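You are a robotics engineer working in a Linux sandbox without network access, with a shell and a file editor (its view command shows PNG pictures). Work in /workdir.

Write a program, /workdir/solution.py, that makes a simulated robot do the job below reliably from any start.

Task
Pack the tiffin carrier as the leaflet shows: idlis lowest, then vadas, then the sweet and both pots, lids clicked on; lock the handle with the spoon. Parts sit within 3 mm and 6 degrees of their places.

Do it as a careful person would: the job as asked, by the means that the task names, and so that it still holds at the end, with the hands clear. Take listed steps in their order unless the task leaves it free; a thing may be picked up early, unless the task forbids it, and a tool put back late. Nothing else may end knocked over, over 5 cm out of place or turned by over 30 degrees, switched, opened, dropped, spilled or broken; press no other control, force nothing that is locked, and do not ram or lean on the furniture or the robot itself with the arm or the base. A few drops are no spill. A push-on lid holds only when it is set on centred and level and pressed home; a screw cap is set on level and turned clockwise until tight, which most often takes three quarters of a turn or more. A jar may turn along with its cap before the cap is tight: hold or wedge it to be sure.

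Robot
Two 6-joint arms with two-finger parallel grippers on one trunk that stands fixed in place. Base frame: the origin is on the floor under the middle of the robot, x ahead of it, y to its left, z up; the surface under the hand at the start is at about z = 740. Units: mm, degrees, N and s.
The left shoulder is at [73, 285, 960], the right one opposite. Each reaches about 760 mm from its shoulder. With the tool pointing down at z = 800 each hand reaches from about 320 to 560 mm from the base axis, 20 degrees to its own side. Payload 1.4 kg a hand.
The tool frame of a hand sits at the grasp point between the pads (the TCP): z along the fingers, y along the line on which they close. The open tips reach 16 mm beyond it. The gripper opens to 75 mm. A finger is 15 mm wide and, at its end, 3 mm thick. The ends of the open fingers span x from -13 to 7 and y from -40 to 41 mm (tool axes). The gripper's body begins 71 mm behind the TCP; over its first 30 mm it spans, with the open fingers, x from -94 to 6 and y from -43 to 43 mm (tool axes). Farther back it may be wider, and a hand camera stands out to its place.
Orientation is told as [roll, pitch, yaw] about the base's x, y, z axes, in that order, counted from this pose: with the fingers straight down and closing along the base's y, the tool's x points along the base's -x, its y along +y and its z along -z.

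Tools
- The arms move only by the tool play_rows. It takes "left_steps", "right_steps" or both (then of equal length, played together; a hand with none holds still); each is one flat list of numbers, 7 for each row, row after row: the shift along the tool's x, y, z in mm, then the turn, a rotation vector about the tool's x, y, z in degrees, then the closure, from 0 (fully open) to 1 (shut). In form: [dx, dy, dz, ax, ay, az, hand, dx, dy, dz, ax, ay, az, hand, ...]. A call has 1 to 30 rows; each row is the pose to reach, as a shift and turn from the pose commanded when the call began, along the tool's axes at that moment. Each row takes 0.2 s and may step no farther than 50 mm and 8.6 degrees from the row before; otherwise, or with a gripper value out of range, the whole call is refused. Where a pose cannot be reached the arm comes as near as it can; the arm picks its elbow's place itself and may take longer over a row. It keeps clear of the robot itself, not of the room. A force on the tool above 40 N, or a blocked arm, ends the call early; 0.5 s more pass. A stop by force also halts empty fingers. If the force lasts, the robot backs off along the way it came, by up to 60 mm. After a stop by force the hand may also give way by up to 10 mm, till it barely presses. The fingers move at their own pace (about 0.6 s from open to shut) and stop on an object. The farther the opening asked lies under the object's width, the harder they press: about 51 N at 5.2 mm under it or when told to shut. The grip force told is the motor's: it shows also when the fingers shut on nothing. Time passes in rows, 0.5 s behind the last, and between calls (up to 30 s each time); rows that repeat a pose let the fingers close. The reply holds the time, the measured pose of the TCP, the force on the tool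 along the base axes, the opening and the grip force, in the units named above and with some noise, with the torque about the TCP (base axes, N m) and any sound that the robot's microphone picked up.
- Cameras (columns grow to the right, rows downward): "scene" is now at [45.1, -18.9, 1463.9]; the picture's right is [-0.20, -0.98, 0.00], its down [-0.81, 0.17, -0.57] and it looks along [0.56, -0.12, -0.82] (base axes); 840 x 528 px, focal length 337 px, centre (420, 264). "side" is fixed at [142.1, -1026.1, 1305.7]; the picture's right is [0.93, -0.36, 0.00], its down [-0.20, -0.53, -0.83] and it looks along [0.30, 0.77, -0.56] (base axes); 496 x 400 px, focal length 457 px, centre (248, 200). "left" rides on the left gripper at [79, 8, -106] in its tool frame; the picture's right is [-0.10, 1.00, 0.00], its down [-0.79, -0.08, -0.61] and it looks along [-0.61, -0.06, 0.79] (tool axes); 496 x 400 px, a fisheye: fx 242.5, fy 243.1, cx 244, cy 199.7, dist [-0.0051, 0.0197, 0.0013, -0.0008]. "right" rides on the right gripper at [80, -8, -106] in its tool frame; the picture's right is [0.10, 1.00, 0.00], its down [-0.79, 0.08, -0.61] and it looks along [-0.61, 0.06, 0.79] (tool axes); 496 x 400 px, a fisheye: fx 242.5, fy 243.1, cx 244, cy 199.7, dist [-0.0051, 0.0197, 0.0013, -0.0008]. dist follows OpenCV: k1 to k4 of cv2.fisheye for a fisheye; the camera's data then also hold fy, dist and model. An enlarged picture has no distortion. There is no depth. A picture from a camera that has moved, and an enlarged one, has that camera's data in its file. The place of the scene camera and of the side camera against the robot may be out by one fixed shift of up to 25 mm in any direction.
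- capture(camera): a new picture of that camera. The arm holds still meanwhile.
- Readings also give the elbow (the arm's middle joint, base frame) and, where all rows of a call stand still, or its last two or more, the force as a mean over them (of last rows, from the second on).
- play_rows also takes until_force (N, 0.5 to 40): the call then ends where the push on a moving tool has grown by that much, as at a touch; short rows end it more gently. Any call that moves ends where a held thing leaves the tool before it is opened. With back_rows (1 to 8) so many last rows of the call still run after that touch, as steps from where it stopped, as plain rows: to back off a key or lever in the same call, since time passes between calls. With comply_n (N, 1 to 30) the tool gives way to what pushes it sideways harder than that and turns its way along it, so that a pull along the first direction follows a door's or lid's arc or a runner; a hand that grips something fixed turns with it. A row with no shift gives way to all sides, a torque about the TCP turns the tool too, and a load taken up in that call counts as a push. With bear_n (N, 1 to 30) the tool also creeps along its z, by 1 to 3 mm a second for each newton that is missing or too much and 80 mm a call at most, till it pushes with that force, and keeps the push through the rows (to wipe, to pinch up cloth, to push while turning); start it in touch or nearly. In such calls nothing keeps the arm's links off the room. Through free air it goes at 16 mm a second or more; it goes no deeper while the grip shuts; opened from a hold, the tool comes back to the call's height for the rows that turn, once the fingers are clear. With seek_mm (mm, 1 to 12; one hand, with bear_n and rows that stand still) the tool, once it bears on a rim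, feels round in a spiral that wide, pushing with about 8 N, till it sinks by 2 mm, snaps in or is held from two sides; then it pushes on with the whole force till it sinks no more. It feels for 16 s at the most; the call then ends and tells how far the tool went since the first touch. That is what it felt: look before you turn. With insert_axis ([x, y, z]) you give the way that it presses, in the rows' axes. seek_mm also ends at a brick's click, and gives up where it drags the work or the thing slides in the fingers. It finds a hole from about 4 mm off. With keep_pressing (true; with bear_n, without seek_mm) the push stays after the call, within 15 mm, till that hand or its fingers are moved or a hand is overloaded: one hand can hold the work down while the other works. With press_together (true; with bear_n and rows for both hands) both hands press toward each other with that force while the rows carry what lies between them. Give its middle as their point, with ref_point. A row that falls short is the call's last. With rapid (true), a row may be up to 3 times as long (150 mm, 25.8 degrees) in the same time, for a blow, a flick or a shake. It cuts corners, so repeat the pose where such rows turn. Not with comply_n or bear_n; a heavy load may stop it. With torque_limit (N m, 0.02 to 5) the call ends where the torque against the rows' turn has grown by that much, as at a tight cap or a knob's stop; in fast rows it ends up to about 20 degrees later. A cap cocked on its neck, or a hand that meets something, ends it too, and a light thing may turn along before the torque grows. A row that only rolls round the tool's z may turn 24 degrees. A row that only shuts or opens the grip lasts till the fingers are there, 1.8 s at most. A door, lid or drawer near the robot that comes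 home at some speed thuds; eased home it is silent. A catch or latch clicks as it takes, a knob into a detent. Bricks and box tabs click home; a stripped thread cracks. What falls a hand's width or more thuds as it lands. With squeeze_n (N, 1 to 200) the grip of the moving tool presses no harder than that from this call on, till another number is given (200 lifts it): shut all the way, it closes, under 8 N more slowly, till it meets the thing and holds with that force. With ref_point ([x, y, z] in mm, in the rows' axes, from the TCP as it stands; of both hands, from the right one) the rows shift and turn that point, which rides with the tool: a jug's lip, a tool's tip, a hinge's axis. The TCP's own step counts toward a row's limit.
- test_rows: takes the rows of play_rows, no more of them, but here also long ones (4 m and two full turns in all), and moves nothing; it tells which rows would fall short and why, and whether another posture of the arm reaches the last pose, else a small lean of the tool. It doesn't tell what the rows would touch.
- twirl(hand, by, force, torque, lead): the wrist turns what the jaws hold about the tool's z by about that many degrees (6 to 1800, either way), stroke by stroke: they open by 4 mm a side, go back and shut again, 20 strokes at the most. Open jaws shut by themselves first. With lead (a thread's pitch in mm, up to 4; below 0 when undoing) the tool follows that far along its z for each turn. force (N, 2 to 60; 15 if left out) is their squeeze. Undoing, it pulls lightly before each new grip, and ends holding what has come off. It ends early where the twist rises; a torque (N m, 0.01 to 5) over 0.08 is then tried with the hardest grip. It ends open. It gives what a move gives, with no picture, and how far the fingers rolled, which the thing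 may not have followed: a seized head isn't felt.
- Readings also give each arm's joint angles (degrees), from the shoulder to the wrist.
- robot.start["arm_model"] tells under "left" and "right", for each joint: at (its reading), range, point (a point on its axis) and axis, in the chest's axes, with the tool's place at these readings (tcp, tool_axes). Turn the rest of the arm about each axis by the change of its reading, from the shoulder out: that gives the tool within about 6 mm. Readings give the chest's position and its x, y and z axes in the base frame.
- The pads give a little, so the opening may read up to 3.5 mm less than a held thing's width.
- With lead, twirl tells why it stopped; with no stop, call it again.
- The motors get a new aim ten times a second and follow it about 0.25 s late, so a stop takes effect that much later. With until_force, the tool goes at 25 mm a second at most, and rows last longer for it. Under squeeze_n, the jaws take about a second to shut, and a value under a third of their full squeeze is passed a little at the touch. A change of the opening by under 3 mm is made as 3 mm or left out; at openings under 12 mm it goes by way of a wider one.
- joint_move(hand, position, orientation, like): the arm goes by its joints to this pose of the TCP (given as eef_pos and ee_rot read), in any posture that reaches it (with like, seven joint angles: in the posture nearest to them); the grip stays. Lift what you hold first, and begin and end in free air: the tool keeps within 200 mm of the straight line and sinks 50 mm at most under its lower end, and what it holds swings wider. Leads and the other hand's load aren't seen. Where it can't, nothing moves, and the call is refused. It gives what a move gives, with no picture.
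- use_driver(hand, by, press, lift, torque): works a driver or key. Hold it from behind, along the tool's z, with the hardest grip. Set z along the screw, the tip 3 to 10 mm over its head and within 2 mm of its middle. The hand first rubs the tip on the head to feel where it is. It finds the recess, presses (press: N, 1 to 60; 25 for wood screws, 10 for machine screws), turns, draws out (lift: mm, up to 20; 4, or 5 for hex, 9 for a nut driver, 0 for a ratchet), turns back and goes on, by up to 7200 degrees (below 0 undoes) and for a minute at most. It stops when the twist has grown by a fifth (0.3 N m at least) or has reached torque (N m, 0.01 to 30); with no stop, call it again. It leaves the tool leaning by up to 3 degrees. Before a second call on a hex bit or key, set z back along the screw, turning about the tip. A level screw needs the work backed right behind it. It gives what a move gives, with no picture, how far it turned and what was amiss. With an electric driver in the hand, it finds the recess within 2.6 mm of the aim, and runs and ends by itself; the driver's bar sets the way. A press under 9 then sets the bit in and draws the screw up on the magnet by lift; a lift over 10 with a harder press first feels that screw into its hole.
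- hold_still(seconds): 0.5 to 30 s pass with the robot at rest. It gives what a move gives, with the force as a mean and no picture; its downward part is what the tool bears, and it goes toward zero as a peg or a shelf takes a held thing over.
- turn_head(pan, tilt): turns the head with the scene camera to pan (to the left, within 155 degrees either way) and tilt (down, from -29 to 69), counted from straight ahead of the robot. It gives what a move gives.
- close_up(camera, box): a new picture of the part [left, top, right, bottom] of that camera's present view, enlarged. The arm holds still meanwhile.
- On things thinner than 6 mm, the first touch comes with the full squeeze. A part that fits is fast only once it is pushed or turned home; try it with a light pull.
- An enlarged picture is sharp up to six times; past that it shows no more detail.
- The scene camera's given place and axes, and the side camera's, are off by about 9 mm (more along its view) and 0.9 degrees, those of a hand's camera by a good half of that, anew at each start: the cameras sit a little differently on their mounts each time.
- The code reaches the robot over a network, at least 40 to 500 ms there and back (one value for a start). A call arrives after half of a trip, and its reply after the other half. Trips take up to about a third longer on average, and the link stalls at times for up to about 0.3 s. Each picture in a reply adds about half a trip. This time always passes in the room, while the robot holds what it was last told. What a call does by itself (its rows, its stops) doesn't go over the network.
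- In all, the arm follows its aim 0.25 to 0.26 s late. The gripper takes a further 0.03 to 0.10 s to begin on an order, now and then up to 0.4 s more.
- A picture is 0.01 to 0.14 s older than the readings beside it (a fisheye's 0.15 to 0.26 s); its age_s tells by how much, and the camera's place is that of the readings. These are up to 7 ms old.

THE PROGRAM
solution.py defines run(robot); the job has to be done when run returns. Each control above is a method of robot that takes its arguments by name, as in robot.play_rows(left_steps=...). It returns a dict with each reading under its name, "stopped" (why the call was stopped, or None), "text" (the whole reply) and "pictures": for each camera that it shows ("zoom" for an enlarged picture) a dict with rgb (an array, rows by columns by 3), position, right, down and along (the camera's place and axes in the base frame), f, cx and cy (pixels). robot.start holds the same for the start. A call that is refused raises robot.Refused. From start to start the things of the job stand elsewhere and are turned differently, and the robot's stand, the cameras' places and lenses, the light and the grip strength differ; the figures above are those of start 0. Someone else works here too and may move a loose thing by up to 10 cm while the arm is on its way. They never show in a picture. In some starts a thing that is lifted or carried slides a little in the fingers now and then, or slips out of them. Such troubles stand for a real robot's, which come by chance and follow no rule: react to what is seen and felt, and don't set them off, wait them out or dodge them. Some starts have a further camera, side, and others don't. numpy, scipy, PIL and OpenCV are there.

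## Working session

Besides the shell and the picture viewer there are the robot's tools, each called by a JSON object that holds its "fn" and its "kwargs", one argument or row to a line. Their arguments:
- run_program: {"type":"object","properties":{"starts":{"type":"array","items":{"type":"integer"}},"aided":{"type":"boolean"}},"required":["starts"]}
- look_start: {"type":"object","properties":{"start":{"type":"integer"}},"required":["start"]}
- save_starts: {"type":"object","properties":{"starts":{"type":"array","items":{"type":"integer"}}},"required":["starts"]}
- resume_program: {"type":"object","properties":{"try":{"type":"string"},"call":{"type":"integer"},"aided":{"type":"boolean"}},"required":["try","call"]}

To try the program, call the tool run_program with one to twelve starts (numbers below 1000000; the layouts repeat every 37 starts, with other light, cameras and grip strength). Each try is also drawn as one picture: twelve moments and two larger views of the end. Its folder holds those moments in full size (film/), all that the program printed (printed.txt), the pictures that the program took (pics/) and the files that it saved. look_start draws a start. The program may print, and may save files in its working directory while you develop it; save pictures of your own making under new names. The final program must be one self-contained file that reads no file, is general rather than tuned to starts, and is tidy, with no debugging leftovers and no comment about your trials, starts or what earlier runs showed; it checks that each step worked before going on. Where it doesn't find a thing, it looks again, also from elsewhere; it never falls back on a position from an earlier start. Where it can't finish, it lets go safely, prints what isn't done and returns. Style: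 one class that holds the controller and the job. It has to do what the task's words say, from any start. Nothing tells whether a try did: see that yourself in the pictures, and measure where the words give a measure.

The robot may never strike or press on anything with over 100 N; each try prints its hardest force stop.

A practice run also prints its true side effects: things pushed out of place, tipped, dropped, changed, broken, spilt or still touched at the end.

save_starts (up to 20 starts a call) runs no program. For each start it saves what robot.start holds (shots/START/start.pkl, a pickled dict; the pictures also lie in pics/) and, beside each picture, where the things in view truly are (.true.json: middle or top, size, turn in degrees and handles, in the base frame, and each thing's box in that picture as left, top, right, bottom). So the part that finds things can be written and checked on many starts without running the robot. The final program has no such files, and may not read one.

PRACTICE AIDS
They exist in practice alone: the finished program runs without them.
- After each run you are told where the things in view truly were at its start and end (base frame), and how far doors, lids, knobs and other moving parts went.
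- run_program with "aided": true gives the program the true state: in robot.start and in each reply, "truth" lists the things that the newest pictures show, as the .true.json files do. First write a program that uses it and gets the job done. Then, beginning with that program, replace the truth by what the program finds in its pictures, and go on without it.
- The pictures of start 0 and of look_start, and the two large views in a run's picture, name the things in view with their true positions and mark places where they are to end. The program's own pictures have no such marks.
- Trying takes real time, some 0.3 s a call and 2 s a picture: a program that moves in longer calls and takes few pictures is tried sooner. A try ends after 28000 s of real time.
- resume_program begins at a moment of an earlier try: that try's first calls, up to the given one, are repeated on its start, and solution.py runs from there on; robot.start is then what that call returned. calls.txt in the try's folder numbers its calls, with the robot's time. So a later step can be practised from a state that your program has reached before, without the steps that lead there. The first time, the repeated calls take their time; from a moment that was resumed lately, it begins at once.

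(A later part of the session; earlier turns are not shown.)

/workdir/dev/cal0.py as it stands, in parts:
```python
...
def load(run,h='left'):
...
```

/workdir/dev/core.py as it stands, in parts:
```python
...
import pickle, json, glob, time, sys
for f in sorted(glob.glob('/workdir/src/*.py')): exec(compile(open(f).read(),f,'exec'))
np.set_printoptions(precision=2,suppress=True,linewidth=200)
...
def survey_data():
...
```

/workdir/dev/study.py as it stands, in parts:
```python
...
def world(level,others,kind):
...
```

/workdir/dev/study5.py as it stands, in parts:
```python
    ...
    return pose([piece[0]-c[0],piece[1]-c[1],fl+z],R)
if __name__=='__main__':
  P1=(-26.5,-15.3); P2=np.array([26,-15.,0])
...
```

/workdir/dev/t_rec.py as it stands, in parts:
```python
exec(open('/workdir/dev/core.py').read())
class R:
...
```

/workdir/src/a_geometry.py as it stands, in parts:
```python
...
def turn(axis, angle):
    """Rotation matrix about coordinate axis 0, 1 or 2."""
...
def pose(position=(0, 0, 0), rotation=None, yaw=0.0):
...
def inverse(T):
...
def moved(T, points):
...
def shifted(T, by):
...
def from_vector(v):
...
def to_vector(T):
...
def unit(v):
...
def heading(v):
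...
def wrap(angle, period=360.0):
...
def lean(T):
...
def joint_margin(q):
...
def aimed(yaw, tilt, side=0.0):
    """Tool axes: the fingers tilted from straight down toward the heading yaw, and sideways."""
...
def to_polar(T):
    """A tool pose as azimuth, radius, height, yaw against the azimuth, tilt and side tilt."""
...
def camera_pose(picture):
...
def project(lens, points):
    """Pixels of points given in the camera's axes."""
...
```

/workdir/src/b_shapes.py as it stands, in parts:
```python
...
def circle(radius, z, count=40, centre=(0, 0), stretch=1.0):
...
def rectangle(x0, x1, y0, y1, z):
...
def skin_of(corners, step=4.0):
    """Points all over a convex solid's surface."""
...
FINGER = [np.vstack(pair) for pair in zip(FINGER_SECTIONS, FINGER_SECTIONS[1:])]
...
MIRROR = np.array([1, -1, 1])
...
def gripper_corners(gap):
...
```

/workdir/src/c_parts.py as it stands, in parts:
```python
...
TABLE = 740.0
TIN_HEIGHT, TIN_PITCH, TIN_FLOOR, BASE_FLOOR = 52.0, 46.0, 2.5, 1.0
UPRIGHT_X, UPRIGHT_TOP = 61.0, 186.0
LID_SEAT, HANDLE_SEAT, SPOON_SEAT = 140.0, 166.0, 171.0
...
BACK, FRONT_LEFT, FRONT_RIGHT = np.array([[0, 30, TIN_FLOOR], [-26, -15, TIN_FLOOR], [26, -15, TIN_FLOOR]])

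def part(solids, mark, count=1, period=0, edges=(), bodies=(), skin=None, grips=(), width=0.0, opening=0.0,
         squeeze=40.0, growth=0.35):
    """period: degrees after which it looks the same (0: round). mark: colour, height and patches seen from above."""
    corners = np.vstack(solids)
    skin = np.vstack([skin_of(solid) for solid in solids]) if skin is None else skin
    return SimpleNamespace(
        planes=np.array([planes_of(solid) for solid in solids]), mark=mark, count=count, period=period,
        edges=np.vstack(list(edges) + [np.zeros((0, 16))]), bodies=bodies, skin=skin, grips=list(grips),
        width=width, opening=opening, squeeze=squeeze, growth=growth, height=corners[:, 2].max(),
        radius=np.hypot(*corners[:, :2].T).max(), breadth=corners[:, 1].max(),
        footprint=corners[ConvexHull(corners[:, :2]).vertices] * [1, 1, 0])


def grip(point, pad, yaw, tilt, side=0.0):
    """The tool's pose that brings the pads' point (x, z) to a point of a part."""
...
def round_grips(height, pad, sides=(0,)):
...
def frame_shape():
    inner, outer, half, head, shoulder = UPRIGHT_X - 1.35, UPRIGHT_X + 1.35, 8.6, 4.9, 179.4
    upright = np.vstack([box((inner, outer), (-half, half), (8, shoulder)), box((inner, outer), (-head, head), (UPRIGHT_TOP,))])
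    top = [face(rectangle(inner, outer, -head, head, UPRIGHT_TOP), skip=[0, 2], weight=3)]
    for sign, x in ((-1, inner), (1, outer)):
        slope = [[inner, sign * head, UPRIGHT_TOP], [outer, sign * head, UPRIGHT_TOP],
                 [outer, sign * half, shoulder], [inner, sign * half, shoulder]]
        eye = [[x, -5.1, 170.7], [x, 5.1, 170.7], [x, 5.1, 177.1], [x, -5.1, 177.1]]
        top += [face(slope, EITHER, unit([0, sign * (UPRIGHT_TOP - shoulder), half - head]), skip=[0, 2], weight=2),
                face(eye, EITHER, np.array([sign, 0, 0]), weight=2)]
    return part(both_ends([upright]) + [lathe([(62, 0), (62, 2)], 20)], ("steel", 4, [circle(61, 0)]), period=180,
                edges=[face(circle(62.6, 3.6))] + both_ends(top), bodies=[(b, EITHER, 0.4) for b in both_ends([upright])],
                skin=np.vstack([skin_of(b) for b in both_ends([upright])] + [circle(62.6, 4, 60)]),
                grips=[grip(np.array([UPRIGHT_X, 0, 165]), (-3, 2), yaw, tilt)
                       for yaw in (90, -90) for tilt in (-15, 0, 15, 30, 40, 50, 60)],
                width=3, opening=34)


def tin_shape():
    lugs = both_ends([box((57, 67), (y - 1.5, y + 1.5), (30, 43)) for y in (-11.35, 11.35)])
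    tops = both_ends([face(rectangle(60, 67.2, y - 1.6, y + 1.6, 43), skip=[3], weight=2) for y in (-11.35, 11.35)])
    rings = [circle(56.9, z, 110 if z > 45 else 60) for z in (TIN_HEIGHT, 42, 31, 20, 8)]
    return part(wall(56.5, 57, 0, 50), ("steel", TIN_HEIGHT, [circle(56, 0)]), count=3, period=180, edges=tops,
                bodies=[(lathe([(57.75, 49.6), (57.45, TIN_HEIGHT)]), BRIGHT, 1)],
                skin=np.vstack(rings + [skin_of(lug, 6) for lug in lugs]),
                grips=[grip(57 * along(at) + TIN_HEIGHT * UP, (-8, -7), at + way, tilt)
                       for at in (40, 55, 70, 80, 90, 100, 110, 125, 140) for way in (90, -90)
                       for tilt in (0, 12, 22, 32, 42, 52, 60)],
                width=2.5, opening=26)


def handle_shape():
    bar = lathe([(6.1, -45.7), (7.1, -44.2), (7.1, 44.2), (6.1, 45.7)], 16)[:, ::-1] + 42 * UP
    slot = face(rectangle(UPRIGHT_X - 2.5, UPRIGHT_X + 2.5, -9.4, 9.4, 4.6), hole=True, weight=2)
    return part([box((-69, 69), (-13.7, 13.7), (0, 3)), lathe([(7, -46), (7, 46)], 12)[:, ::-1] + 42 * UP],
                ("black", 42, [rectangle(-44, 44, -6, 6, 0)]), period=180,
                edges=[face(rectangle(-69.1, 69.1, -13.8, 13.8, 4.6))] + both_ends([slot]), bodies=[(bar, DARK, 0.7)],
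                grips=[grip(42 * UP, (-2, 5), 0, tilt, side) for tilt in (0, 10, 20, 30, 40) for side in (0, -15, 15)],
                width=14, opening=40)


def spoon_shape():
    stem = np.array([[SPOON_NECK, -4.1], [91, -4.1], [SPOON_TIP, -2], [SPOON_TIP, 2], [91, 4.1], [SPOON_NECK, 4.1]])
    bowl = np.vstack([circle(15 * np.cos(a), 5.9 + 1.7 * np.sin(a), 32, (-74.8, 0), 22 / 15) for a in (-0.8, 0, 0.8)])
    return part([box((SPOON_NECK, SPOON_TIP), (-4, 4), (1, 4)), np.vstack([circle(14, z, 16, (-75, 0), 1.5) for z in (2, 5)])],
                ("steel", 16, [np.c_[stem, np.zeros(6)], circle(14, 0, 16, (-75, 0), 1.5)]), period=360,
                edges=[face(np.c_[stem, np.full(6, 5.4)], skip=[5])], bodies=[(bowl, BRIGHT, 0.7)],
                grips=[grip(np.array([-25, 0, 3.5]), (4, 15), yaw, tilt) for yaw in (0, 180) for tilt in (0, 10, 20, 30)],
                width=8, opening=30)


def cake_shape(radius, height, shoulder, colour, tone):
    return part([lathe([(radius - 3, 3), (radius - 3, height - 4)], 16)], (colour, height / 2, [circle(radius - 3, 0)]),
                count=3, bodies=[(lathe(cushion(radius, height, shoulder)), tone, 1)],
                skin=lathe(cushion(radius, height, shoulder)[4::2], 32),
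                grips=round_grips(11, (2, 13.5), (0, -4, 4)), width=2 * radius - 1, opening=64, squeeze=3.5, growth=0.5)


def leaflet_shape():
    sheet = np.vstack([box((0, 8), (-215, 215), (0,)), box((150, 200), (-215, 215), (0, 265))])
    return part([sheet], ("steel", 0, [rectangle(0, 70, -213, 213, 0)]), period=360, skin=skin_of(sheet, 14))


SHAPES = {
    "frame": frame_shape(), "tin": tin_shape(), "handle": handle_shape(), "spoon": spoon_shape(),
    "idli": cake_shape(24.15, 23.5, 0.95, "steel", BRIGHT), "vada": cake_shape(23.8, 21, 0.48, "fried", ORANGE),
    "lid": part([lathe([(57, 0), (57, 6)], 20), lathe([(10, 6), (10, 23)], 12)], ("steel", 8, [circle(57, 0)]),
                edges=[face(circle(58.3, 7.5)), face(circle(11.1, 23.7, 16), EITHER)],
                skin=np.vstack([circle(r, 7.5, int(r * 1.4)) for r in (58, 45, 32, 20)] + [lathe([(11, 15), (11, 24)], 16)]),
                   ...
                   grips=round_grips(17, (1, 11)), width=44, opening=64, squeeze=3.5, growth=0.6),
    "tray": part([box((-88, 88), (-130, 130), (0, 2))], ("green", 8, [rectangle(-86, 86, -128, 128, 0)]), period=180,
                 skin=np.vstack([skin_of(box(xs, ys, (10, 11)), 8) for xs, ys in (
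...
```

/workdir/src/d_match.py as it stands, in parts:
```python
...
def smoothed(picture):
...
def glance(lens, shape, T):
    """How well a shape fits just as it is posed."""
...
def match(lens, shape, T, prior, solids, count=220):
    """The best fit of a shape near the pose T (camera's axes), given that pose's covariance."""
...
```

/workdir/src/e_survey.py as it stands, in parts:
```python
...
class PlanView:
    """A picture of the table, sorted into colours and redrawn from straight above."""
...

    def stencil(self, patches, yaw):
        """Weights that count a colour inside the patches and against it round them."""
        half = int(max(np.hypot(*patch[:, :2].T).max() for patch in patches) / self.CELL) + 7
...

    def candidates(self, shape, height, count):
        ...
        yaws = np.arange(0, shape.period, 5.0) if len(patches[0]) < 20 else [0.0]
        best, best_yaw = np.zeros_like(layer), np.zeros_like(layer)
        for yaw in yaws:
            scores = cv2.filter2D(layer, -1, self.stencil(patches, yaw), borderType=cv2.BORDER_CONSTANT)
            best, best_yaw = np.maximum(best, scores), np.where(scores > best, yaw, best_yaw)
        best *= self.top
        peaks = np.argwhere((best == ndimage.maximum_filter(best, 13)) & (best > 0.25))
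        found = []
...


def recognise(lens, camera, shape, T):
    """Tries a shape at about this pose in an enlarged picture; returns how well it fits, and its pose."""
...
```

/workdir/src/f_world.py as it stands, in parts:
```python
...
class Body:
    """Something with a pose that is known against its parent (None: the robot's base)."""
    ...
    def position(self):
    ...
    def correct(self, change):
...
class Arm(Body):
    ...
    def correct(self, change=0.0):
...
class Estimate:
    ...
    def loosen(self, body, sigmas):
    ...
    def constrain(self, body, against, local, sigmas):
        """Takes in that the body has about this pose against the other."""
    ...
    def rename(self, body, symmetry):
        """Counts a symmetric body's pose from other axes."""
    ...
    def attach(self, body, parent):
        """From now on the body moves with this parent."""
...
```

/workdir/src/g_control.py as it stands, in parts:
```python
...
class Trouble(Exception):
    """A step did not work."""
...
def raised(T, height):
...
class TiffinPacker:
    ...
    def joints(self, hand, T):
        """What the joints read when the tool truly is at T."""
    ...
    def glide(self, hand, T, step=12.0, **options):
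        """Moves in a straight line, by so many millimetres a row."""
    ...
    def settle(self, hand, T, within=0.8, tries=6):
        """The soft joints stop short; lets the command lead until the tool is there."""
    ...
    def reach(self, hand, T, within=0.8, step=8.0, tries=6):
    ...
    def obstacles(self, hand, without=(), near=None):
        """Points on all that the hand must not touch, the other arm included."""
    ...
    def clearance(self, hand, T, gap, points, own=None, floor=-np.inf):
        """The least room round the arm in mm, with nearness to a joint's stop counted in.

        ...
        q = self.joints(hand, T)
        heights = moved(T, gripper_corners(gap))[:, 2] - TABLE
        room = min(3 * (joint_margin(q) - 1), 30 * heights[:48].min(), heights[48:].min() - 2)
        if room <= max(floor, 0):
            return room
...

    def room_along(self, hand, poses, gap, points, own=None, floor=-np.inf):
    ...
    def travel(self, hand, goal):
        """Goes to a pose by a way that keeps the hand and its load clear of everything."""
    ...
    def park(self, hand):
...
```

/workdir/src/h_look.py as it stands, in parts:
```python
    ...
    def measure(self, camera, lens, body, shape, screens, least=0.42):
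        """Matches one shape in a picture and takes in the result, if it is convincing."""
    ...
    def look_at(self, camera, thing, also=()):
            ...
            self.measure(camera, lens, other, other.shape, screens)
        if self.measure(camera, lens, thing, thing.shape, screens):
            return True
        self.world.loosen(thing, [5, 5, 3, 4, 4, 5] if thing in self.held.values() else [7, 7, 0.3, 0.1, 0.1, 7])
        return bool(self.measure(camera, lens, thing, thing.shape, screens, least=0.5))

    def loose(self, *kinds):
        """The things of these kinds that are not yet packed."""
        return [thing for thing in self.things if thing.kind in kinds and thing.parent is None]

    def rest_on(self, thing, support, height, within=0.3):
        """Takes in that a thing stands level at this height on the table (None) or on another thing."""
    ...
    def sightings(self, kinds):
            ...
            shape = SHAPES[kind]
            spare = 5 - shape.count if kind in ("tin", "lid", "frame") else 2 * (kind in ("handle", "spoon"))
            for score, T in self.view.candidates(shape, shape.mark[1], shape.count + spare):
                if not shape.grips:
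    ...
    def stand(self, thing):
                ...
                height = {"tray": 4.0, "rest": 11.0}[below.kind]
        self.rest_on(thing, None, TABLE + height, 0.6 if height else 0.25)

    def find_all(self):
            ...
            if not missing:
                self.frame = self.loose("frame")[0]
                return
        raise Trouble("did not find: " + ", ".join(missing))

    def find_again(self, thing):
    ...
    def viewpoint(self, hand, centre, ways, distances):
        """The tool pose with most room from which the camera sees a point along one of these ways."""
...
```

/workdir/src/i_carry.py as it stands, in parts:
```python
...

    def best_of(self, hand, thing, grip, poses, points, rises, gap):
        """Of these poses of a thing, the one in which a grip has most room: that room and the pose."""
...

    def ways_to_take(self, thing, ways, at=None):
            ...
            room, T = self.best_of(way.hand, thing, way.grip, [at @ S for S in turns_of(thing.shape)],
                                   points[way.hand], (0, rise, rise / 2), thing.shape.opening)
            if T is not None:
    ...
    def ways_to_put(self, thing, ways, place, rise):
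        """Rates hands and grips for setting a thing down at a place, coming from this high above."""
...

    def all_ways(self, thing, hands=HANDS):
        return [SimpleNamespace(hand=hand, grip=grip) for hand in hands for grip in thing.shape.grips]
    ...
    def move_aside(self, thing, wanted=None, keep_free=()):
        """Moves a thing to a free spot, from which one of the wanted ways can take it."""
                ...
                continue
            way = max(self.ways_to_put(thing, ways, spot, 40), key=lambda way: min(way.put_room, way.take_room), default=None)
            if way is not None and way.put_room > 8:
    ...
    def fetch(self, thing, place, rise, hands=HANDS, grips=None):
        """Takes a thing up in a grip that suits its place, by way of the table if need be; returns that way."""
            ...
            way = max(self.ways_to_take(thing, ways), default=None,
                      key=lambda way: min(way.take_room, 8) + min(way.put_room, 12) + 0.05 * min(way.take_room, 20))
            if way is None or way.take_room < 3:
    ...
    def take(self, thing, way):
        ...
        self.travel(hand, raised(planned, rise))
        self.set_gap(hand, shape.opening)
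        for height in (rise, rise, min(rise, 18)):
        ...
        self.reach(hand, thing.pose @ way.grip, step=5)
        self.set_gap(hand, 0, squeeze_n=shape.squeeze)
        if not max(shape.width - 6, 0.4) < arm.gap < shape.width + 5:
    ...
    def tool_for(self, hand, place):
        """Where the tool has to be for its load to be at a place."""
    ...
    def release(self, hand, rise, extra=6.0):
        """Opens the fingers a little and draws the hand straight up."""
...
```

```bash
cd /workdir; python - <<'EOF'
p='dev/core.py'; s=open(p).read()
s=s.replace("for f in sorted(glob.glob('/workdir/src/*.py')): exec(compile(open(f).read(),f,'exec'))","_src=''.join(open(f).read() for f in sorted(glob.glob('/workdir/src/*.py'))); _f=f'/tmp/all_{hash(_src)%1000 if 0 else 0}.py'; open(_f,'w').write(_src); exec(compile(_src,_f,'exec'))")
open(p,'w').write(s)
EOF
(python dev/t_rec.py 0 3 5 7 8 9 > /tmp/a.txt 2>&1 &  python dev/t_rec.py 10 11 13 16 17 18 > /tmp/b.txt 2>&1; wait); cat /tmp/a.txt /tmp/b.txt | cut -c1-400
```

```text
0 15 18 shift [-2.16  2.97] [('spoon', array([  6., -12.]))] [('f', 0), ('t', 0), ('t', 0), ('t', 0), ('h', 1), ('s', 0)] [('leaflet', array([ 971., -308.]), 0)]
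did not find: handle
3 36 51 shift [ 8.88 13.37] [] [('f', 0), ('t', 0), ('t', 0), ('t', 0), ('s', 0)] [('leaflet', array([ 975., -285.]), 0)]
5 12 18 shift [10.18 12.81] [] [('f', -20), ('t', 0), ('t', 0), ('t', 0), ('h', -1), ('s', -1)] [('leaflet', array([ 976., -107.]), 0)]
7 11 18 shift [ 6.41 13.28] [] [('f', 0), ('t', -1), ('t', 0), ('t', 0), ('h', 0), ('s', 0)] [('leaflet', array([ 740., -172.]), 0)]
8 11 16 shift [  1.8  -18.05] [] [('f', 0), ('t', -1), ('t', 0), ('t', 0), ('h', 0), ('s', -1)] [('leaflet', array([ 733., -136.]), 0)]
9 11 13 shift [6.59 2.76] [] [('f', -1), ('t', 0), ('t', -1), ('t', -1), ('h', -1), ('s', -1)] [('leaflet', array([975., -94.]), 0)]
10 15 17 shift [14.9  34.35] [('spoon', array([  8., -14.]))] [('f', 1), ('t', 1), ('t', 0), ('t', 0), ('h', 1), ('s', 1)] [('leaflet', array([ 978., -250.]), 0)]
11 11 18 shift [22.87 -4.95] [] [('f', 0), ('t', 0), ('t', 0), ('t', 0), ('h', 0), ('s', -1)] [('leaflet', array([ 973., -265.]), 0)]
13 12 17 shift [13.05  0.56] [('lid', array([12.,  6.])), ('spoon', array([14., -9.]))] [('f', 2), ('t', 1), ('t', 1), ('t', 2), ('h', 1), ('s', 1)] [('leaflet', array([ 747., -144.]), 0)]
16 14 17 shift [-3.82 25.21] [] [('f', 0), ('t', 0), ('t', 0), ('t', 0), ('h', 0), ('s', 0)] [('leaflet', array([ 973., -187.]), 0)]
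17 12 13 shift [  2.31 -15.39] [] [('f', 0), ('t', 0), ('t', -1), ('t', 0), ('h', -1), ('s', -1)] [('leaflet', array([982., -86.]), 0)]
18 11 12 shift [  9.09 -20.56] [] [('f', -1), ('t', 0), ('t', 0), ('t', -1), ('h', -1), ('s', -1)] [('leaflet', array([ 975., -272.]), 0)]
```

```bash
cd /workdir; python - <<'EOF'
p='src/e_survey.py'; s=open(p).read()
i=s.index('    def stencil'); j=s.index('        best, best_yaw = np.zeros_like')
s=s[:i]+'''    def stencil(self, mark, yaw):
        """Weights that count a colour inside a mark's patches and against it round them."""
        half = int(max(np.hypot(*patch[:, :2].T).max() for patch in mark.patches) / self.CELL) + 7
        inside, ignored = np.zeros((2,) + (2 * half + 1,) * 2, np.uint8)
        for canvas, patches in ((inside, mark.patches), (ignored, mark.ignored)):
            for patch in patches:
                corners = (patch @ turn(2, yaw).T)[:, 1::-1] / self.CELL + half
                cv2.fillConvexPoly(canvas, (corners * 16).round().astype(np.int32), 1, shift=4)
        away = cv2.distanceTransform(1 - inside, cv2.DIST_L2, 3) * self.CELL
        ring = (away > 5) & (away < 16) & (ignored == 0)
        return (inside / inside.sum() - ring / ring.sum()).astype(np.float32)

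    def candidates(self, mark, count):
        """The places where a mark fits best, as (score, pose on the table)."""
        layer = self.layer(mark.colour, mark.height) * self.top
'''+s[j:]
s=s.replace("for yaw in yaws:\n            scores = cv2.filter2D(layer, -1, self.stencil(patches, yaw)","for yaw in mark.yaws:\n            scores = cv2.filter2D(layer, -1, self.stencil(mark, yaw)")
i=s.index('def recognise')
s=s[:i]+'''def best_turn(lens, shape, T):
    """The turn about its own axis with which a shape at T (camera's axes) fits best, and the gain by it."""
    yaws = np.arange(0, shape.period, 3.0)
    scores = [glance(lens, shape, T @ pose(yaw=yaw)) for yaw in yaws]
    return wrap(yaws[np.argmax(scores)], shape.period), max(scores) - scores[0]


def recognise(lens, camera, shape, T):
    """Tries a shape at about this pose in an enlarged picture; returns how well it fits, and its pose."""
    for turned in (0.1, 4.0) if shape.spun else (4.0,):
        fit = match(lens, shape, inverse(camera) @ T, np.diag(np.square([6, 6, 7, 0.6, 0.6, turned])), ())
        if fit is None:
            return 0.0, T
        T = T @ from_vector(fit.change)
        if turned < 1:
            T = T @ pose(yaw=best_turn(lens, shape, inverse(camera) @ T)[0])
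    return fit.score - 0.01 * (fit.change[2] / 7) ** 2, T
'''
open(p,'w').write(s)
p='src/c_parts.py'; s=open(p).read()
import re
s=s.replace('''def part(solids, mark,''','''def marked(colour, height, *patches, yaws=(0,), ignored=()):
    """What a thing shows from above: patches of a colour at a height, to be tried at these turns."""
    return SimpleNamespace(colour=colour, height=height, patches=patches, yaws=yaws, ignored=ignored)


def part(solids, mark,''')
s=s.replace('''"""period: degrees after which it looks the same (0: round). mark: colour, height and patches seen from above."""''','''"""period: degrees after which it looks the same (0: round). width, opening and squeeze belong to its grips."""''')
s=s.replace("breadth=corners[:, 1].max(),","breadth=corners[:, 1].max(),\n        spun=period and len(mark.yaws) == 1,")
s=s.replace('("steel", 4, [circle(61, 0)])','marked("steel", 4, circle(61, 0))').replace('("steel", TIN_HEIGHT, [circle(56, 0)])','marked("steel", TIN_HEIGHT, circle(56, 0))')
s=s.replace('("black", 42, [rectangle(-44, 44, -6, 6, 0)])','marked("black", 42, rectangle(-44, 44, -6, 6, 0), yaws=range(0, 180, 5))')
s=s.replace('("steel", 16, [np.c_[stem, np.zeros(6)], circle(14, 0, 16, (-75, 0), 1.5)]), period=360,','marked("steel", 16, np.c_[stem, np.zeros(6)], circle(14, 0, 16, (-75, 0), 1.5), yaws=range(0, 360, 5)),\n                period=360,')
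s=s.replace('(colour, height / 2, [circle(radius - 3, 0)])','marked(colour, height / 2, circle(radius - 3, 0))')
s=s.replace('''    return part([sheet], ("steel", 0, [rectangle(0, 70, -213, 213, 0)]), period=360,''','''    foot = marked("steel", 0, rectangle(0, 50, -213, 213, 0), yaws=range(-60, 61, 4), ignored=[rectangle(40, 90, -250, 250, 0)])
    return part([sheet], foot, period=360,''')
s=re.sub(r'\("(steel|chutney|blue|orange)", (\d+), \[(circle\(\d+, 0\))\]\)',r'marked("\1", \2, \3)',s)
s=s.replace('("green", 8, [rectangle(-86, 86, -128, 128, 0)]), period=180,','marked("green", 8, rectangle(-86, 86, -128, 128, 0), yaws=range(0, 180, 5)),\n                 period=180,')
open(p,'w').write(s)
p='src/h_look.py'; s=open(p).read()
s=s.replace("self.view.candidates(shape, shape.mark[1], shape.count + spare)","self.view.candidates(shape.mark, shape.count + spare)").replace(".mark[1]",".mark.height").replace("else 2 * (kind in","else 3 * (kind in")
s=s.replace('''        if self.measure(camera, lens, thing, thing.shape, screens):
            return True
''','''        if self.measure(camera, lens, thing, thing.shape, screens):
            if thing.shape.spun and thing.parent is None:
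                yaw, gain = best_turn(lens, thing.shape, inverse(self.cameras[camera].pose) @ thing.pose)
                if abs(yaw) > 5 and gain > 0.06:
                    self.world.rename(thing, pose(yaw=yaw))
                    self.world.loosen(thing, [2, 2, 0, 0, 0, 3])
                    self.measure(camera, lens, thing, thing.shape, screens)
            return True
''')
open(p,'w').write(s)
EOF
cat > /tmp/t.py <<'EOF'
exec(open('/workdir/dev/core.py').read())
P,tr=survey_data()[3]; C=camera_pose(P[0]); V=PlanView(smoothed(P[0]),C)
for sc,T in V.candidates(SHAPES['handle'].mark,5):
    z=min(P[1:],key=lambda z:np.abs((project(z,moved(inverse(C),T[:3,3]))[0]-[420,264])/[420,264]).max())
    f,T2=recognise(smoothed(z),C,SHAPES['handle'],T); print(sc,T[:3,3],heading(T[:,0]),f,T2[:3,3],heading(T2[:,0]))
for s,(P,tr) in survey_data().items():
    V=PlanView(smoothed(P[0]),camera_pose(P[0])); print(s,[(round(float(sc),2),T[:2,3],round(heading(T[:,0]))) for sc,T in V.candidates(SHAPES['leaflet'].mark,1)],end='; ')
EOF
python /tmp/t.py
```

```text
0.9192993 [747. 552. 740.] 0.0 0.0 [747. 552. 740.] 0.0
0.909758 [423. 549. 740.] 0.0 0.0 [423. 549. 740.] 0.0
0.869837 [711. 552. 740.] 0.0 0.0 [711. 552. 740.] 0.0
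0.86870784 [585. 552. 740.] 0.0 0.0 [585. 552. 740.] 0.0
0.864993 [522. 552. 740.] 0.0 0.0 [522. 552. 740.] 0.0
0 [(0.83, array([ 732., -216.]), 4)]; 1 [(0.89, array([864.,   0.]), -12)]; 2 [(0.9, array([ 783., -147.]), -12)]; 3 [(0.9, array([ 765., -171.]), -8)]; 4 [(0.95, array([ 762., -201.]), -4)]; 5 [(0.91, array([ 753., -126.]), -8)]; 6 [(0.96, array([ 747., -174.]), 8)]; 7 [(0.89, array([ 738., -180.]), -4)]; 8 [(0.95, array([ 738., -138.]), 0)]; 9 [(0.83, array([879., -57.]), -4)]; 10 [(0.87, array([ 792., -153.]), -4)]; 11 [(0.89, array([ 798., -201.]), 8)]; 13 [(0.91, array([ 744., -153.]), 0)]; 16 [(0.85, array([ 822., -117.]), -8)]; 17 [(0.79, array([ 837., -123.]), 8)]; 18 [(0.88, array([ 822., -195.]), -4)]; 
```

```bash
cd /workdir; python - <<'EOF'
p='src/e_survey.py'; s=open(p).read()
s=s.replace("layer = self.layer(mark.colour, mark.height) * self.top","layer = self.layer(mark.colour, mark.height)")
s=s.replace("        best *= self.top\n","        best *= cv2.distanceTransform(np.pad(self.top, 1), cv2.DIST_L2, 3)[1:-1, 1:-1] * self.CELL > mark.inland\n")
open(p,'w').write(s)
p='src/c_parts.py'; s=open(p).read()
s=s.replace("yaws=(0,), ignored=()):","yaws=(0,), ignored=(), inland=12):").replace("yaws=yaws, ignored=ignored)","yaws=yaws, ignored=ignored, inland=inland)")
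s=s.replace("yaws=range(-60, 61, 4), ignored=[rectangle(40, 90, -250, 250, 0)])","yaws=range(-60, 61, 4),\n                  ignored=[rectangle(40, 90, -250, 250, 0)], inland=60)")
s=s.replace("round_grips(11, (2, 13.5), (0, -4, 4))","round_grips(11, (2, 13.5), (0, -4, 4, -8, 8))")
open(p,'w').write(s)
p='src/h_look.py'; s=open(p).read()
s=s.replace('''                self.frame = self.loose("frame")[0]
''','''                self.frame = self.loose("frame")[0]
                rest = self.world.add(Body(self.loose("spoon")[0].pose @ pose((17, 0, -11)), kind="rest"), np.zeros(6))
                self.things.append(rest)
''')
s=s.replace('''        self.rest_on(thing, None, TABLE + height''','''        if thing.kind == "spoon" and self.frame is None:
            height = 11.0
        self.rest_on(thing, None, TABLE + height''')
open(p,'w').write(s)
p='src/i_carry.py'; s=open(p).read()
s=s.replace('''    def best_of(''','''    def opening(self, thing):
        """How wide the fingers go round a thing; in a tin there is little room."""
        return thing.shape.opening if thing.parent is None or thing.kind == "tin" else thing.shape.width + 8

    def best_of(''').replace("(0, rise, rise / 2), thing.shape.opening)","(0, rise, rise / 2), self.opening(thing))").replace("self.set_gap(hand, shape.opening)","self.set_gap(hand, self.opening(thing))")
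open(p,'w').write(s)
EOF
cat > src/j_job.py <<'EOF'

    # ------------------------------------------------------------ the job: frame and tins

    def work_zones(self, spot):
        """Circles on the table that must stay free round the frame: its own, and that of the leaning hand."""
        return [(spot[:3, 3], 66.0), (moved(spot, [0, -135, 0]), 35.0)]

    def frame_spot(self):
        """Where both arms can work on the frame, and the things that are in the way there."""
        duties = [("left", grip(BACK + [0, 0, height], (2, 13.5), 90, 32)) for height in (10, 130)]
        duties += [("right", grip(np.array([0, y, 250]), (-8, -7), 180, 32)) for y in (-57, 57)]
        duties += [("right", grip(np.array([x, 0, SPOON_SEAT]), (4, 15), 180, 40)) for x in (75, 235)]
        others = [thing for thing in self.things if thing is not self.frame]
        spaces = [self.view.space([thing], edge=False) for thing in others]
        edge, options = self.view.space([]), []
        for x, y, yaw in product(range(380, 581, 10), range(-180, 121, 10), (0, -12, 12, -24, 24)):
            spot = pose((x, y, TABLE), yaw=heading([x, y] - SHOULDER["left"][:2]) - 90 + yaw)
            margin = min(joint_margin(self.joints(hand, spot @ T)) for hand, T in duties)
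            if margin < 5 or edge(spot[:3, 3])[0] < 80:
                continue
            (centre, radius), (side, side_radius) = self.work_zones(spot)
            gaps = [min(space(centre)[0] - radius, space(side)[0] - side_radius if thing.shape.height > 26 else self.FREE)
                    for thing, space in zip(others, spaces)]
            in_way = [thing for thing, gap in zip(others, gaps) if gap < 12]
            if all(thing.shape.grips and thing.kind not in ("idli", "vada") for thing in in_way):
                room = min(gap for gap in gaps if gap >= 12)
                options.append((min(margin, 14) + 0.2 * min(room, 40) - 7 * len(in_way) - 0.15 * abs(yaw), spot, in_way))
        if not options:
            raise Trouble("no place for the frame within reach of both arms")
        return max(options, key=lambda option: option[0])[1:]

    def set_up_frame(self):
        for _ in range(8):
            spot, in_way = self.frame_spot()
            if in_way:
                self.move_aside(in_way[0], keep_free=self.work_zones(spot))
                continue
            way = self.fetch(self.frame, lambda: spot, 30)
            self.put_on_table(way.hand, way.place)
            if np.linalg.norm(self.frame.position - spot[:3, 3]) < 10:
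                self.world.rename(self.frame, way.turned)
                return
        raise Trouble("could not set the frame in its place")

    def nearest(self, kind):
        return min(self.loose(kind), key=lambda thing: np.linalg.norm(thing.position - self.frame.position))

    def lower(self, hand, place, heights, watch, within=0.7):
        """Lowers a load in stages onto a place that may shift; looks and lines up anew at each stage."""
        for height in heights:
            goal = lambda: raised(self.tool_for(hand, place()), height)
            self.reach(hand, goal(), 1.5, step=5, tries=3)
            for _ in range(3):
                watch()
                miss = self.miss(hand, goal())
                self.settle(hand, goal(), within)
                if miss < 2:
                    break
            if self.arms[hand].position[2] - goal()[2, 3] > 3:
                return False
        return True

    def seat(self, hand, place, depth=3.0):
        """Sets the load down from just above its place; returns how far above that it came to rest."""
        goal = self.tool_for(hand, place)
        self.glide(hand, raised(goal, -depth), step=1.5)
        return self.arms[hand].position[2] - goal[2, 3]

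    def nudged(self):
        """Allows for the frame having slid a little under a touch."""
        self.world.loosen(self.frame, [1.2, 1.2, 0, 0, 0, 0.8])

    def stack_tin(self, level):
        tin, frame = self.nearest("tin"), self.frame
        floor = BASE_FLOOR + level * TIN_PITCH
        over = UPRIGHT_TOP - floor
        way = self.fetch(tin, lambda: raised(frame.pose, floor), over + 20)
        hand, place = way.hand, lambda: raised(frame.pose, floor) @ way.turned

        def watch():
            self.look(hand, [tin, frame])
            self.look(hand, [tin, frame], moved(tin.pose, 20 * UP), 100)

        self.travel(hand, raised(self.tool_for(hand, place()), over + 22))
        for _ in range(3):
            if self.lower(hand, place, (over + 20, over + 5, over - 22, over - 48, 12), watch):
                break
            self.nudged()
        else:
            raise Trouble("the tin does not go down the uprights")
        self.note("seat", self.seat(hand, place()))
        self.release(hand, 50, 14)
        self.nudged()
        self.world.attach(tin, frame)
        self.world.rename(tin, way.turned)
        self.world.loosen(tin, [1, 1, 2, 1.5, 1.5, 1])
        self.inspect(hand, [tin, frame])
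        self.note("tin in frame", to_vector(tin.local))
        self.world.constrain(tin, frame, pose(floor * UP), [1, 1, 0.3, 0.3, 0.3, 1.5])
        self.buried |= {thing for thing in self.things if thing.parent in self.tins} | set(self.tins)
        self.tins.append(tin)

    def inspect(self, hand, things):
        """Looks into the topmost tin from above; returns the things that were found."""
        centre = moved((things[0] if things[0].kind == "tin" else self.tins[-1]).pose, 25 * UP)
        azimuth = heading(centre - SHOULDER[hand])
        T = self.viewpoint(hand, centre, [aimed(azimuth, tilt)[:, 2] for tilt in (10, 22, 34)], (170, 200, 230, 270))
        if T is None:
            raise Trouble("no place to look into the tin from")
        self.travel(hand, T)
        return self.look(hand, things, centre, 85)

    # ------------------------------------------------------------ the job: what goes into the tins

    def set_in(self, thing, spot):
        """Sets a thing down at a spot of the topmost tin."""
        tin = self.tins[-1]
        way = self.fetch(thing, lambda: tin.pose @ pose(spot), 65)
        hand, place = way.hand, lambda: tin.pose @ pose(spot) @ way.turned
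        self.travel(hand, raised(self.tool_for(hand, place()), 62))
        watch = lambda: self.look(hand, [tin, thing] + self.contents(), moved(tin.pose, 45 * UP), 85)
        self.lower(hand, place, (60, 22), watch)
        self.reach(hand, raised(self.tool_for(hand, place()), 5), 0.7, step=3)
        self.note("seat", self.seat(hand, place(), 1.0))
        self.release(hand, 55)
        self.world.attach(thing, tin)
        self.world.loosen(thing, [1.5, 1.5, 2, 3, 3, 1])
        self.rest_on(thing, tin, TIN_FLOOR)
        self.nudged()
        return hand

    def contents(self):
        return [thing for thing in self.things if thing.parent is self.tins[-1]]

    def check_tin(self, hand):
        """Measures all that lies in the topmost tin."""
        for thing in self.contents():
            self.world.loosen(thing, [1, 1, 0, 0, 0, 0])
        return self.inspect(hand, [self.tins[-1]] + self.contents())

    def pusher(self, piece, way, yaw, tilt, side):
        """The pose in which the shut fingertips touch a round piece so as to push it this way."""
        R, shape = aimed(yaw, tilt, side), piece.shape
        tips = FINGERTIPS @ R.T
        lift = 8 - tips[:, 2].min()
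        rings = shape.skin[::32]
        ahead = tips @ way + np.interp(tips[:, 2] + lift, rings[:, 2], rings[:, 0], right=-self.FREE)
        touch = tips[ahead > ahead.max() - 0.4].mean(0)
        touch += way * (ahead.max() - touch @ way)
        return pose(piece.position + [-touch[0], -touch[1], lift], R)

    def push(self, hand, piece, spot):
        """Slides a piece toward a spot of its tin with the shut fingers; a long way only in part."""
        tin = self.tins[-1]
        aim = lambda: (moved(tin.pose, spot) - piece.position) * [1, 1, 0]
        way, length = unit(aim()), np.linalg.norm(aim())
        length = length if length < 12 else 0.6 * length
        points, best = self.obstacles(hand, [piece], piece.position), (0.0, None)
        for facing, tilts in ((180, (36, 41, 46)), (0, (20, 35, 45)), (90, (0, 20, 35)), (-90, (0, 20, 35))):
            for off, tilt, side in product((0, -10, 10, -20, 20), tilts, (0, -7, 7)):
                angles = heading(way) + facing + off, tilt, side
                T = self.pusher(piece, way, *angles)
                stroke = [shifted(T, way * length), shifted(T, -3 * way), raised(T, 25), raised(T, 55)]
                room = min(self.room_along(hand, stroke, 0, points, floor=best[0]), 8) - 0.03 * abs(off)
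                best = max(best, (room, angles), key=lambda option: option[0])
        self.note("push", aim(), best)
        if best[0] < 0.5:
            return False
        start = lambda: shifted(self.pusher(piece, way, *best[1]), -3 * way)
        self.set_gap(hand, 0, squeeze_n=10)
        self.travel(hand, raised(start(), 55))
        self.look(hand, [tin], moved(tin.pose, 45 * UP), 85)
        self.reach(hand, raised(start(), 12), 1.0)
        self.reach(hand, start(), 0.8, step=3)
        end = shifted(start(), (3 + length) * way)
        self.glide(hand, end, step=1.5)
        self.settle(hand, end, 0.7, 2)
        self.glide(hand, raised(shifted(end, -3 * way), 4), step=2)
        self.glide(hand, raised(shifted(end, -3 * way), 50))
        self.world.rename(piece, pose(inverse(piece.pose)[:3, :3] @ (length * way)))
        self.world.loosen(piece, np.array([1, 1, 0, 0, 0, 0]) * (1 + 0.15 * length))
        self.nudged()
        return True

    def put_cake(self, kind, start, spot):
        """The fingers have no room beside the front places: a cake is set down behind and pushed there."""
        cake = self.nearest(kind)
        hand = self.set_in(cake, start)
        for _ in range(7):
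            self.check_tin(hand)
            self.note("cake off", cake.local[:3, 3] - spot)
            if np.linalg.norm((cake.local[:3, 3] - spot)[:2]) < 1.6 or not self.push(hand, cake, spot):
                break

    def note(self, *words):
        pass

    def pack(self):
        self.tins = []
        for hand in HANDS:
            self.park(hand)
        self.find_all()
        for hand in HANDS:
            self.calibrate(hand)
        self.set_up_frame()
        for level, kind in enumerate(("idli", "vada")):
            self.stack_tin(level)
            for start, spot in (((-13, 11, TIN_FLOOR), FRONT_LEFT), ((12.6, 15, TIN_FLOOR), FRONT_RIGHT), (BACK, BACK)):
                self.put_cake(kind, start, spot)
        self.stack_tin(2)
        for kind, spot in (("laddoo", BACK), ("pot", FRONT_LEFT), ("pot", FRONT_RIGHT)):
            self.check_tin(self.set_in(self.nearest(kind), spot))
EOF
cat >> src/b_shapes.py <<'EOF'
FINGERTIPS = np.vstack([skin_of(FINGER[0], 1.5) * side for side in (1, MIRROR)])
EOF
cat > dev/mock.py <<'EOF'
# perfect robot, no pictures: tests the planning alone
exec(open('/workdir/dev/core.py').read())
class Mock(TiffinPacker):
    def __init__(s,n,verbose):
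        class R: start=pickle.load(open(f'/workdir/shots/{n}/start.pkl','rb'))
        super().__init__(R); s.n=n; s.v=verbose; s.log=[]; s.rows=0
    def play(s,hand,path,**o):
        q=s.joints(hand,path[-1]); s.rows+=len(path)
        m=min(joint_margin(s.joints(hand,T)) for T in path)
        if m<0: s.log.append(f'LIMIT{m:.0f}')
        s.arms[hand].read=q; s.arms[hand].correct(); return True
    def set_gap(s,hand,gap,**o): s.arms[hand].gap=max(gap,s.w if 'squeeze_n' in o else 0); s.w=0
    def look(s,c,things,*a,**k): return things
    def look_at(s,*a,**k): return True
    def calibrate(s,h): pass
    def take(s,thing,way):
        sg=s.set_gap
        def f(hand,gap,**o): s.w=thing.shape.width; sg(hand,gap,**o)
        s.set_gap=f; P=to_polar(way.grip)
        s.log.append(f"{thing.kind}:{way.hand[0]}{P[4]:.0f}/{P[5]:.0f}({way.take_room:.0f},{way.put_room:.0f})")
        r=super().take(thing,way); del s.set_gap; return r
    def put_on_table(s,hand,place): s.log.append(f'>[{place[0,3]:.0f},{place[1,3]:.0f},{heading(place[:,0]):.0f}]'); super().put_on_table(hand,place)
    def note(s,*a):
        if a[0]=='push': s.log.append(f'p{a[2][0]:.0f}')
    def find_all(s):
        L,top=pickle.load(open(f'/workdir/dev/layout{s.n}.pkl','rb'))
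        s.view=PlanView.__new__(PlanView); s.view.top=top
        for k,T in L: s.things.append(s.world.add(Body(T,kind=k),np.ones(6)*.1))
        s.frame=s.loose('frame')[0]
if __name__=='__main__':
    import traceback
    for n in map(int,sys.argv[1:]):
        J=Mock(n,True); t0=time.time(); J.w=0
        try: J.pack()
        except Trouble as e: J.log.append('TROUBLE '+str(e)+' @'+'/'.join(f.name for f in traceback.extract_tb(e.__traceback__)[2:]))
        print(n,f'{time.time()-t0:.0f}s rows',J.rows,' '.join(J.log),flush=True)
EOF
(python dev/t_rec.py 0 3 5 7 8 9 > /tmp/a.txt 2>&1 &  python dev/t_rec.py 10 11 13 16 17 18 > /tmp/b.txt 2>&1; wait); grep -i -E "did not|error" /tmp/a.txt /tmp/b.txt; (python dev/mock.py 0 3 > /tmp/a.txt 2>&1 &  python dev/mock.py 17 18 > /tmp/b.txt 2>&1; wait); cat /tmp/a.txt /tmp/b.txt | cut -c1-700
```

```text
0 28s rows 493 frame:l60/0(39,39) >[440,-120,42] tin:l42/0(9,32) >[600,-20,30] tin:r52/0(16,16) idli:r38/8(14,3) p0 TROUBLE no grip suits the idli's place @put_cake/set_in/fetch
3 40s rows 717 cap:l26/0(29,36) >[300,-160,-60] frame:l60/0(39,39) >[440,-120,30] tin:l42/0(33,33) >[620,-40,30] tin:r42/0(14,11) idli:r38/8(11,3) p5 p7 idli:r38/-8(18,3) TROUBLE no clear way for the right arm @put_cake/set_in/travel
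17 75s rows 1256 cap:r32/0(23,30) >[520,-100,20] frame:r40/0(39,39) >[380,-110,-142] tin:l52/0(16,8) >[620,40,60] tin:l32/0(39,38) >[620,40,30] tin:l52/0(7,12) idli:l26/8(17,6) p7 p7 idli:l32/-8(14,5) p4 p8 p7 idli:l44/0(14,5) tin:r52/0(16,11) >[620,-20,180] tin:r42/0(29,19) vada:r26/8(18,6) TROUBLE no clear way for the right arm @put_cake/set_in/fetch/take/take/travel
18 33s rows 586 tin:l32/0(39,39) >[540,-80,180] frame:r60/0(31,17) >[500,-240,180] frame:r-15/0(38,39) >[400,-160,-144] tin:r42/0(30,17) idli:r38/8(14,3) p0 TROUBLE no grip suits the idli's place @put_cake/set_in/fetch
```

```bash
cd /workdir; cat > /tmp/t.py <<'EOF'
__name__='x'; exec(open('/workdir/dev/mock.py').read())
J=Mock(0,1); J.w=0
class Stop(Exception): pass
def pc(*a): raise Stop
J.put_cake=pc
try: J.pack()
except Stop: pass
tin=J.tins[-1]; print(tin.pose, J.frame.pose[:2,:])
c=J.nearest('idli'); J.park('right')
for spot in ((-13,11,2.5),(12.6,15,2.5),(0,30,2.5)):
  for tilt,side,yaw in ((32,8,90),(32,0,90),(38,8,95),(32,-8,90),(38,-8,85)):
    T=tin.pose@pose(spot)@grip(11*UP,(2,13.5),yaw,tilt,side); out=[]
    for rise in (0,20,60):
        L=[(round(float(J.clearance('left',raised(T,rise),53,moved(t.pose,t.shape.skin))),1),t.kind) for t in J.things if t is not c]
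        out.append(min(L))
    print(spot,tilt,side,yaw,out,round(joint_margin(J.joints('left',T))), (moved(T,gripper_corners(53))[:48,2].min()-743.5).round(1))
EOF
python /tmp/t.py
```

```text
[[  -0.74    0.67    0.    439.9 ]
 [  -0.67   -0.74    0.   -118.88]
 [  -0.     -0.      1.    740.99]
 [   0.      0.      0.      1.  ]] [[  -0.74    0.67    0.    439.9 ]
 [  -0.67   -0.74   -0.   -118.88]]
(-13, 11, 2.5) 32 8 90 [(4.1, 'tin'), (6.1, 'frame'), (6.1, 'frame')] 48 3.0
(-13, 11, 2.5) 32 0 90 [(-3.4, 'frame'), (-3.4, 'frame'), (-3.4, 'frame')] 49 6.5
(-13, 11, 2.5) 38 8 95 [(2.4, 'tin'), (6.2, 'frame'), (6.2, 'frame')] 58 3.0
(-13, 11, 2.5) 32 -8 90 [(-8.5, 'frame'), (-8.4, 'frame'), (-8.5, 'frame')] 48 3.1
(-13, 11, 2.5) 38 -8 85 [(-8.5, 'frame'), (-8.5, 'frame'), (-8.4, 'frame')] 57 3.1
(12.6, 15, 2.5) 32 8 90 [(-8.5, 'frame'), (-8.4, 'frame'), (-8.4, 'frame')] 46 3.0
(12.6, 15, 2.5) 32 0 90 [(-3.1, 'frame'), (-3.1, 'frame'), (-3.1, 'frame')] 47 6.5
(12.6, 15, 2.5) 38 8 95 [(-8.4, 'frame'), (-8.4, 'frame'), (-8.4, 'frame')] 56 3.0
(12.6, 15, 2.5) 32 -8 90 [(5.5, 'tin'), (6.3, 'frame'), (6.3, 'frame')] 46 3.1
(12.6, 15, 2.5) 38 -8 85 [(4.0, 'tin'), (6.9, 'frame'), (7.0, 'frame')] 57 3.1
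(0, 30, 2.5) 32 8 90 [(-2.7, 'tin'), (-1.2, 'frame'), (-1.0, 'frame')] 38 3.0
(0, 30, 2.5) 32 0 90 [(2.1, 'tin'), (5.3, 'tin'), (8.6, 'frame')] 39 6.5
(0, 30, 2.5) 38 8 95 [(-4.0, 'frame'), (-3.8, 'frame'), (-3.9, 'frame')] 49 3.0
(0, 30, 2.5) 32 -8 90 [(-2.7, 'tin'), (-1.1, 'frame'), (-1.1, 'frame')] 37 3.1
(0, 30, 2.5) 38 -8 85 [(-3.8, 'frame'), (-3.9, 'frame'), (-3.9, 'frame')] 49 3.1
```

```bash
cd /workdir; python - <<'EOF'
p='src/g_control.py'; s=open(p).read()
s=s.replace('''        heights = moved(T, gripper_corners(gap))[:, 2] - TABLE
        room = min(3 * (joint_margin(q) - 1), 30 * heights[:48].min(), heights[48:].min() - 2)
''','''        corners = moved(T, gripper_corners(gap))
        heights = corners[:, 2] - TABLE
        room = min(3 * (joint_margin(q) - 1), 30 * heights[:48].min(), heights[48:].min() - 2,
                   np.hypot(*(corners - SHOULDER[hand])[:, :2].T).min() - 100)
''')
open(p,'w').write(s)
p='src/j_job.py'; s=open(p).read()
s=s.replace("margin = min(joint_margin(self.joints(hand, spot @ T)) for hand, T in duties)\n            if margin < 5","margin = min(self.clearance(hand, spot @ T, 30, np.zeros((0, 3))) for hand, T in duties) / 3\n            if margin < 4")
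s=s.replace("for height in (10, 130)]","for height in (20, 130)]").replace("min(margin, 14)","min(margin, 9)")
s=s.replace("((-13, 11, TIN_FLOOR), FRONT_LEFT)","((-12.6, 15, TIN_FLOOR), FRONT_LEFT)")
s=s.replace("def set_in(self, thing, spot):","def set_in(self, thing, spot, hands=HANDS):").replace("tin.pose @ pose(spot), 65)","tin.pose @ pose(spot), 65, hands)").replace("hand = self.set_in(cake, start)",'hand = self.set_in(cake, start, ("left",))')
open(p,'w').write(s)
p='src/i_carry.py'; s=open(p).read()
s=s.replace('''key=lambda way: min(way.take_room, 8) + min(way.put_room, 12) + 0.05 * min(way.take_room, 20))''','''key=self.merit)''')
s=s.replace("max(self.ways_to_put(thing, ways, spot, 40), key=lambda way: min(way.put_room, way.take_room), default=None)","max(self.ways_to_put(thing, ways, spot, 40), key=self.merit, default=None)")
s=s.replace('''    def all_ways(''','''    @staticmethod
    def merit(way):
        """Room counts most; then an upright hand, whose camera sees more."""
        return (min(way.take_room, 8) + min(way.put_room, 12) + 0.1 * min(way.take_room, way.put_room, 20)
                - 0.03 * abs(lean(way.grip) - 160))

    def all_ways(''')
open(p,'w').write(s)
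EOF
(python dev/mock.py 0 3 5 7 > /tmp/a.txt 2>&1 &  python dev/mock.py 17 18 9 11 > /tmp/b.txt 2>&1; wait); cat /tmp/a.txt /tmp/b.txt | cut -c1-800
```

```text
0 25s rows 407 frame:r15/0(39,39) >[450,-120,-125] tin:l32/0(39,39) >[600,0,0] tin:r52/0(10,17) TROUBLE no grip suits the idli's place @put_cake/set_in/fetch
3 51s rows 418 cap:l18/0(26,39) >[340,-160,-60] frame:l60/0(39,39) >[470,-100,46] tin:l42/0(33,33) >[620,-20,30] tin:r52/0(14,15) TROUBLE no grip suits the idli's place @put_cake/set_in/fetch
5 56s rows 302 tin:r12/0(39,39) >[480,-260,180] frame:r30/0(39,39) >[410,-80,-125] tin:r22/0(39,14) TROUBLE no grip suits the idli's place @put_cake/set_in/fetch
7 31s rows 245 frame:r15/0(39,39) >[430,-130,-127] tin:r42/0(28,17) TROUBLE no grip suits the idli's place @put_cake/set_in/fetch
17 54s rows 543 cap:r32/0(23,23) >[600,-40,30] frame:r40/0(39,39) >[410,-110,-128] tin:l52/0(16,16) >[600,60,60] tin:r42/0(20,12) >[620,-180,180] tin:r22/0(39,14) TROUBLE no grip suits the idli's place @put_cake/set_in/fetch
18 50s rows 365 cap:r32/0(26,18) >[560,-180,0] frame:r60/0(39,39) >[620,-60,90] frame:r40/0(39,39) >[500,-60,-129] tin:r42/0(33,17) TROUBLE no grip suits the idli's place @put_cake/set_in/fetch
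9 23s rows 33 TROUBLE the frame is out of reach @set_up_frame/fetch/move_aside/pull_nearer
11 34s rows 114 frame:l40/0(39,39) >[460,-110,-136] TROUBLE no free spot for the tin @stack_tin/fetch/move_aside
```

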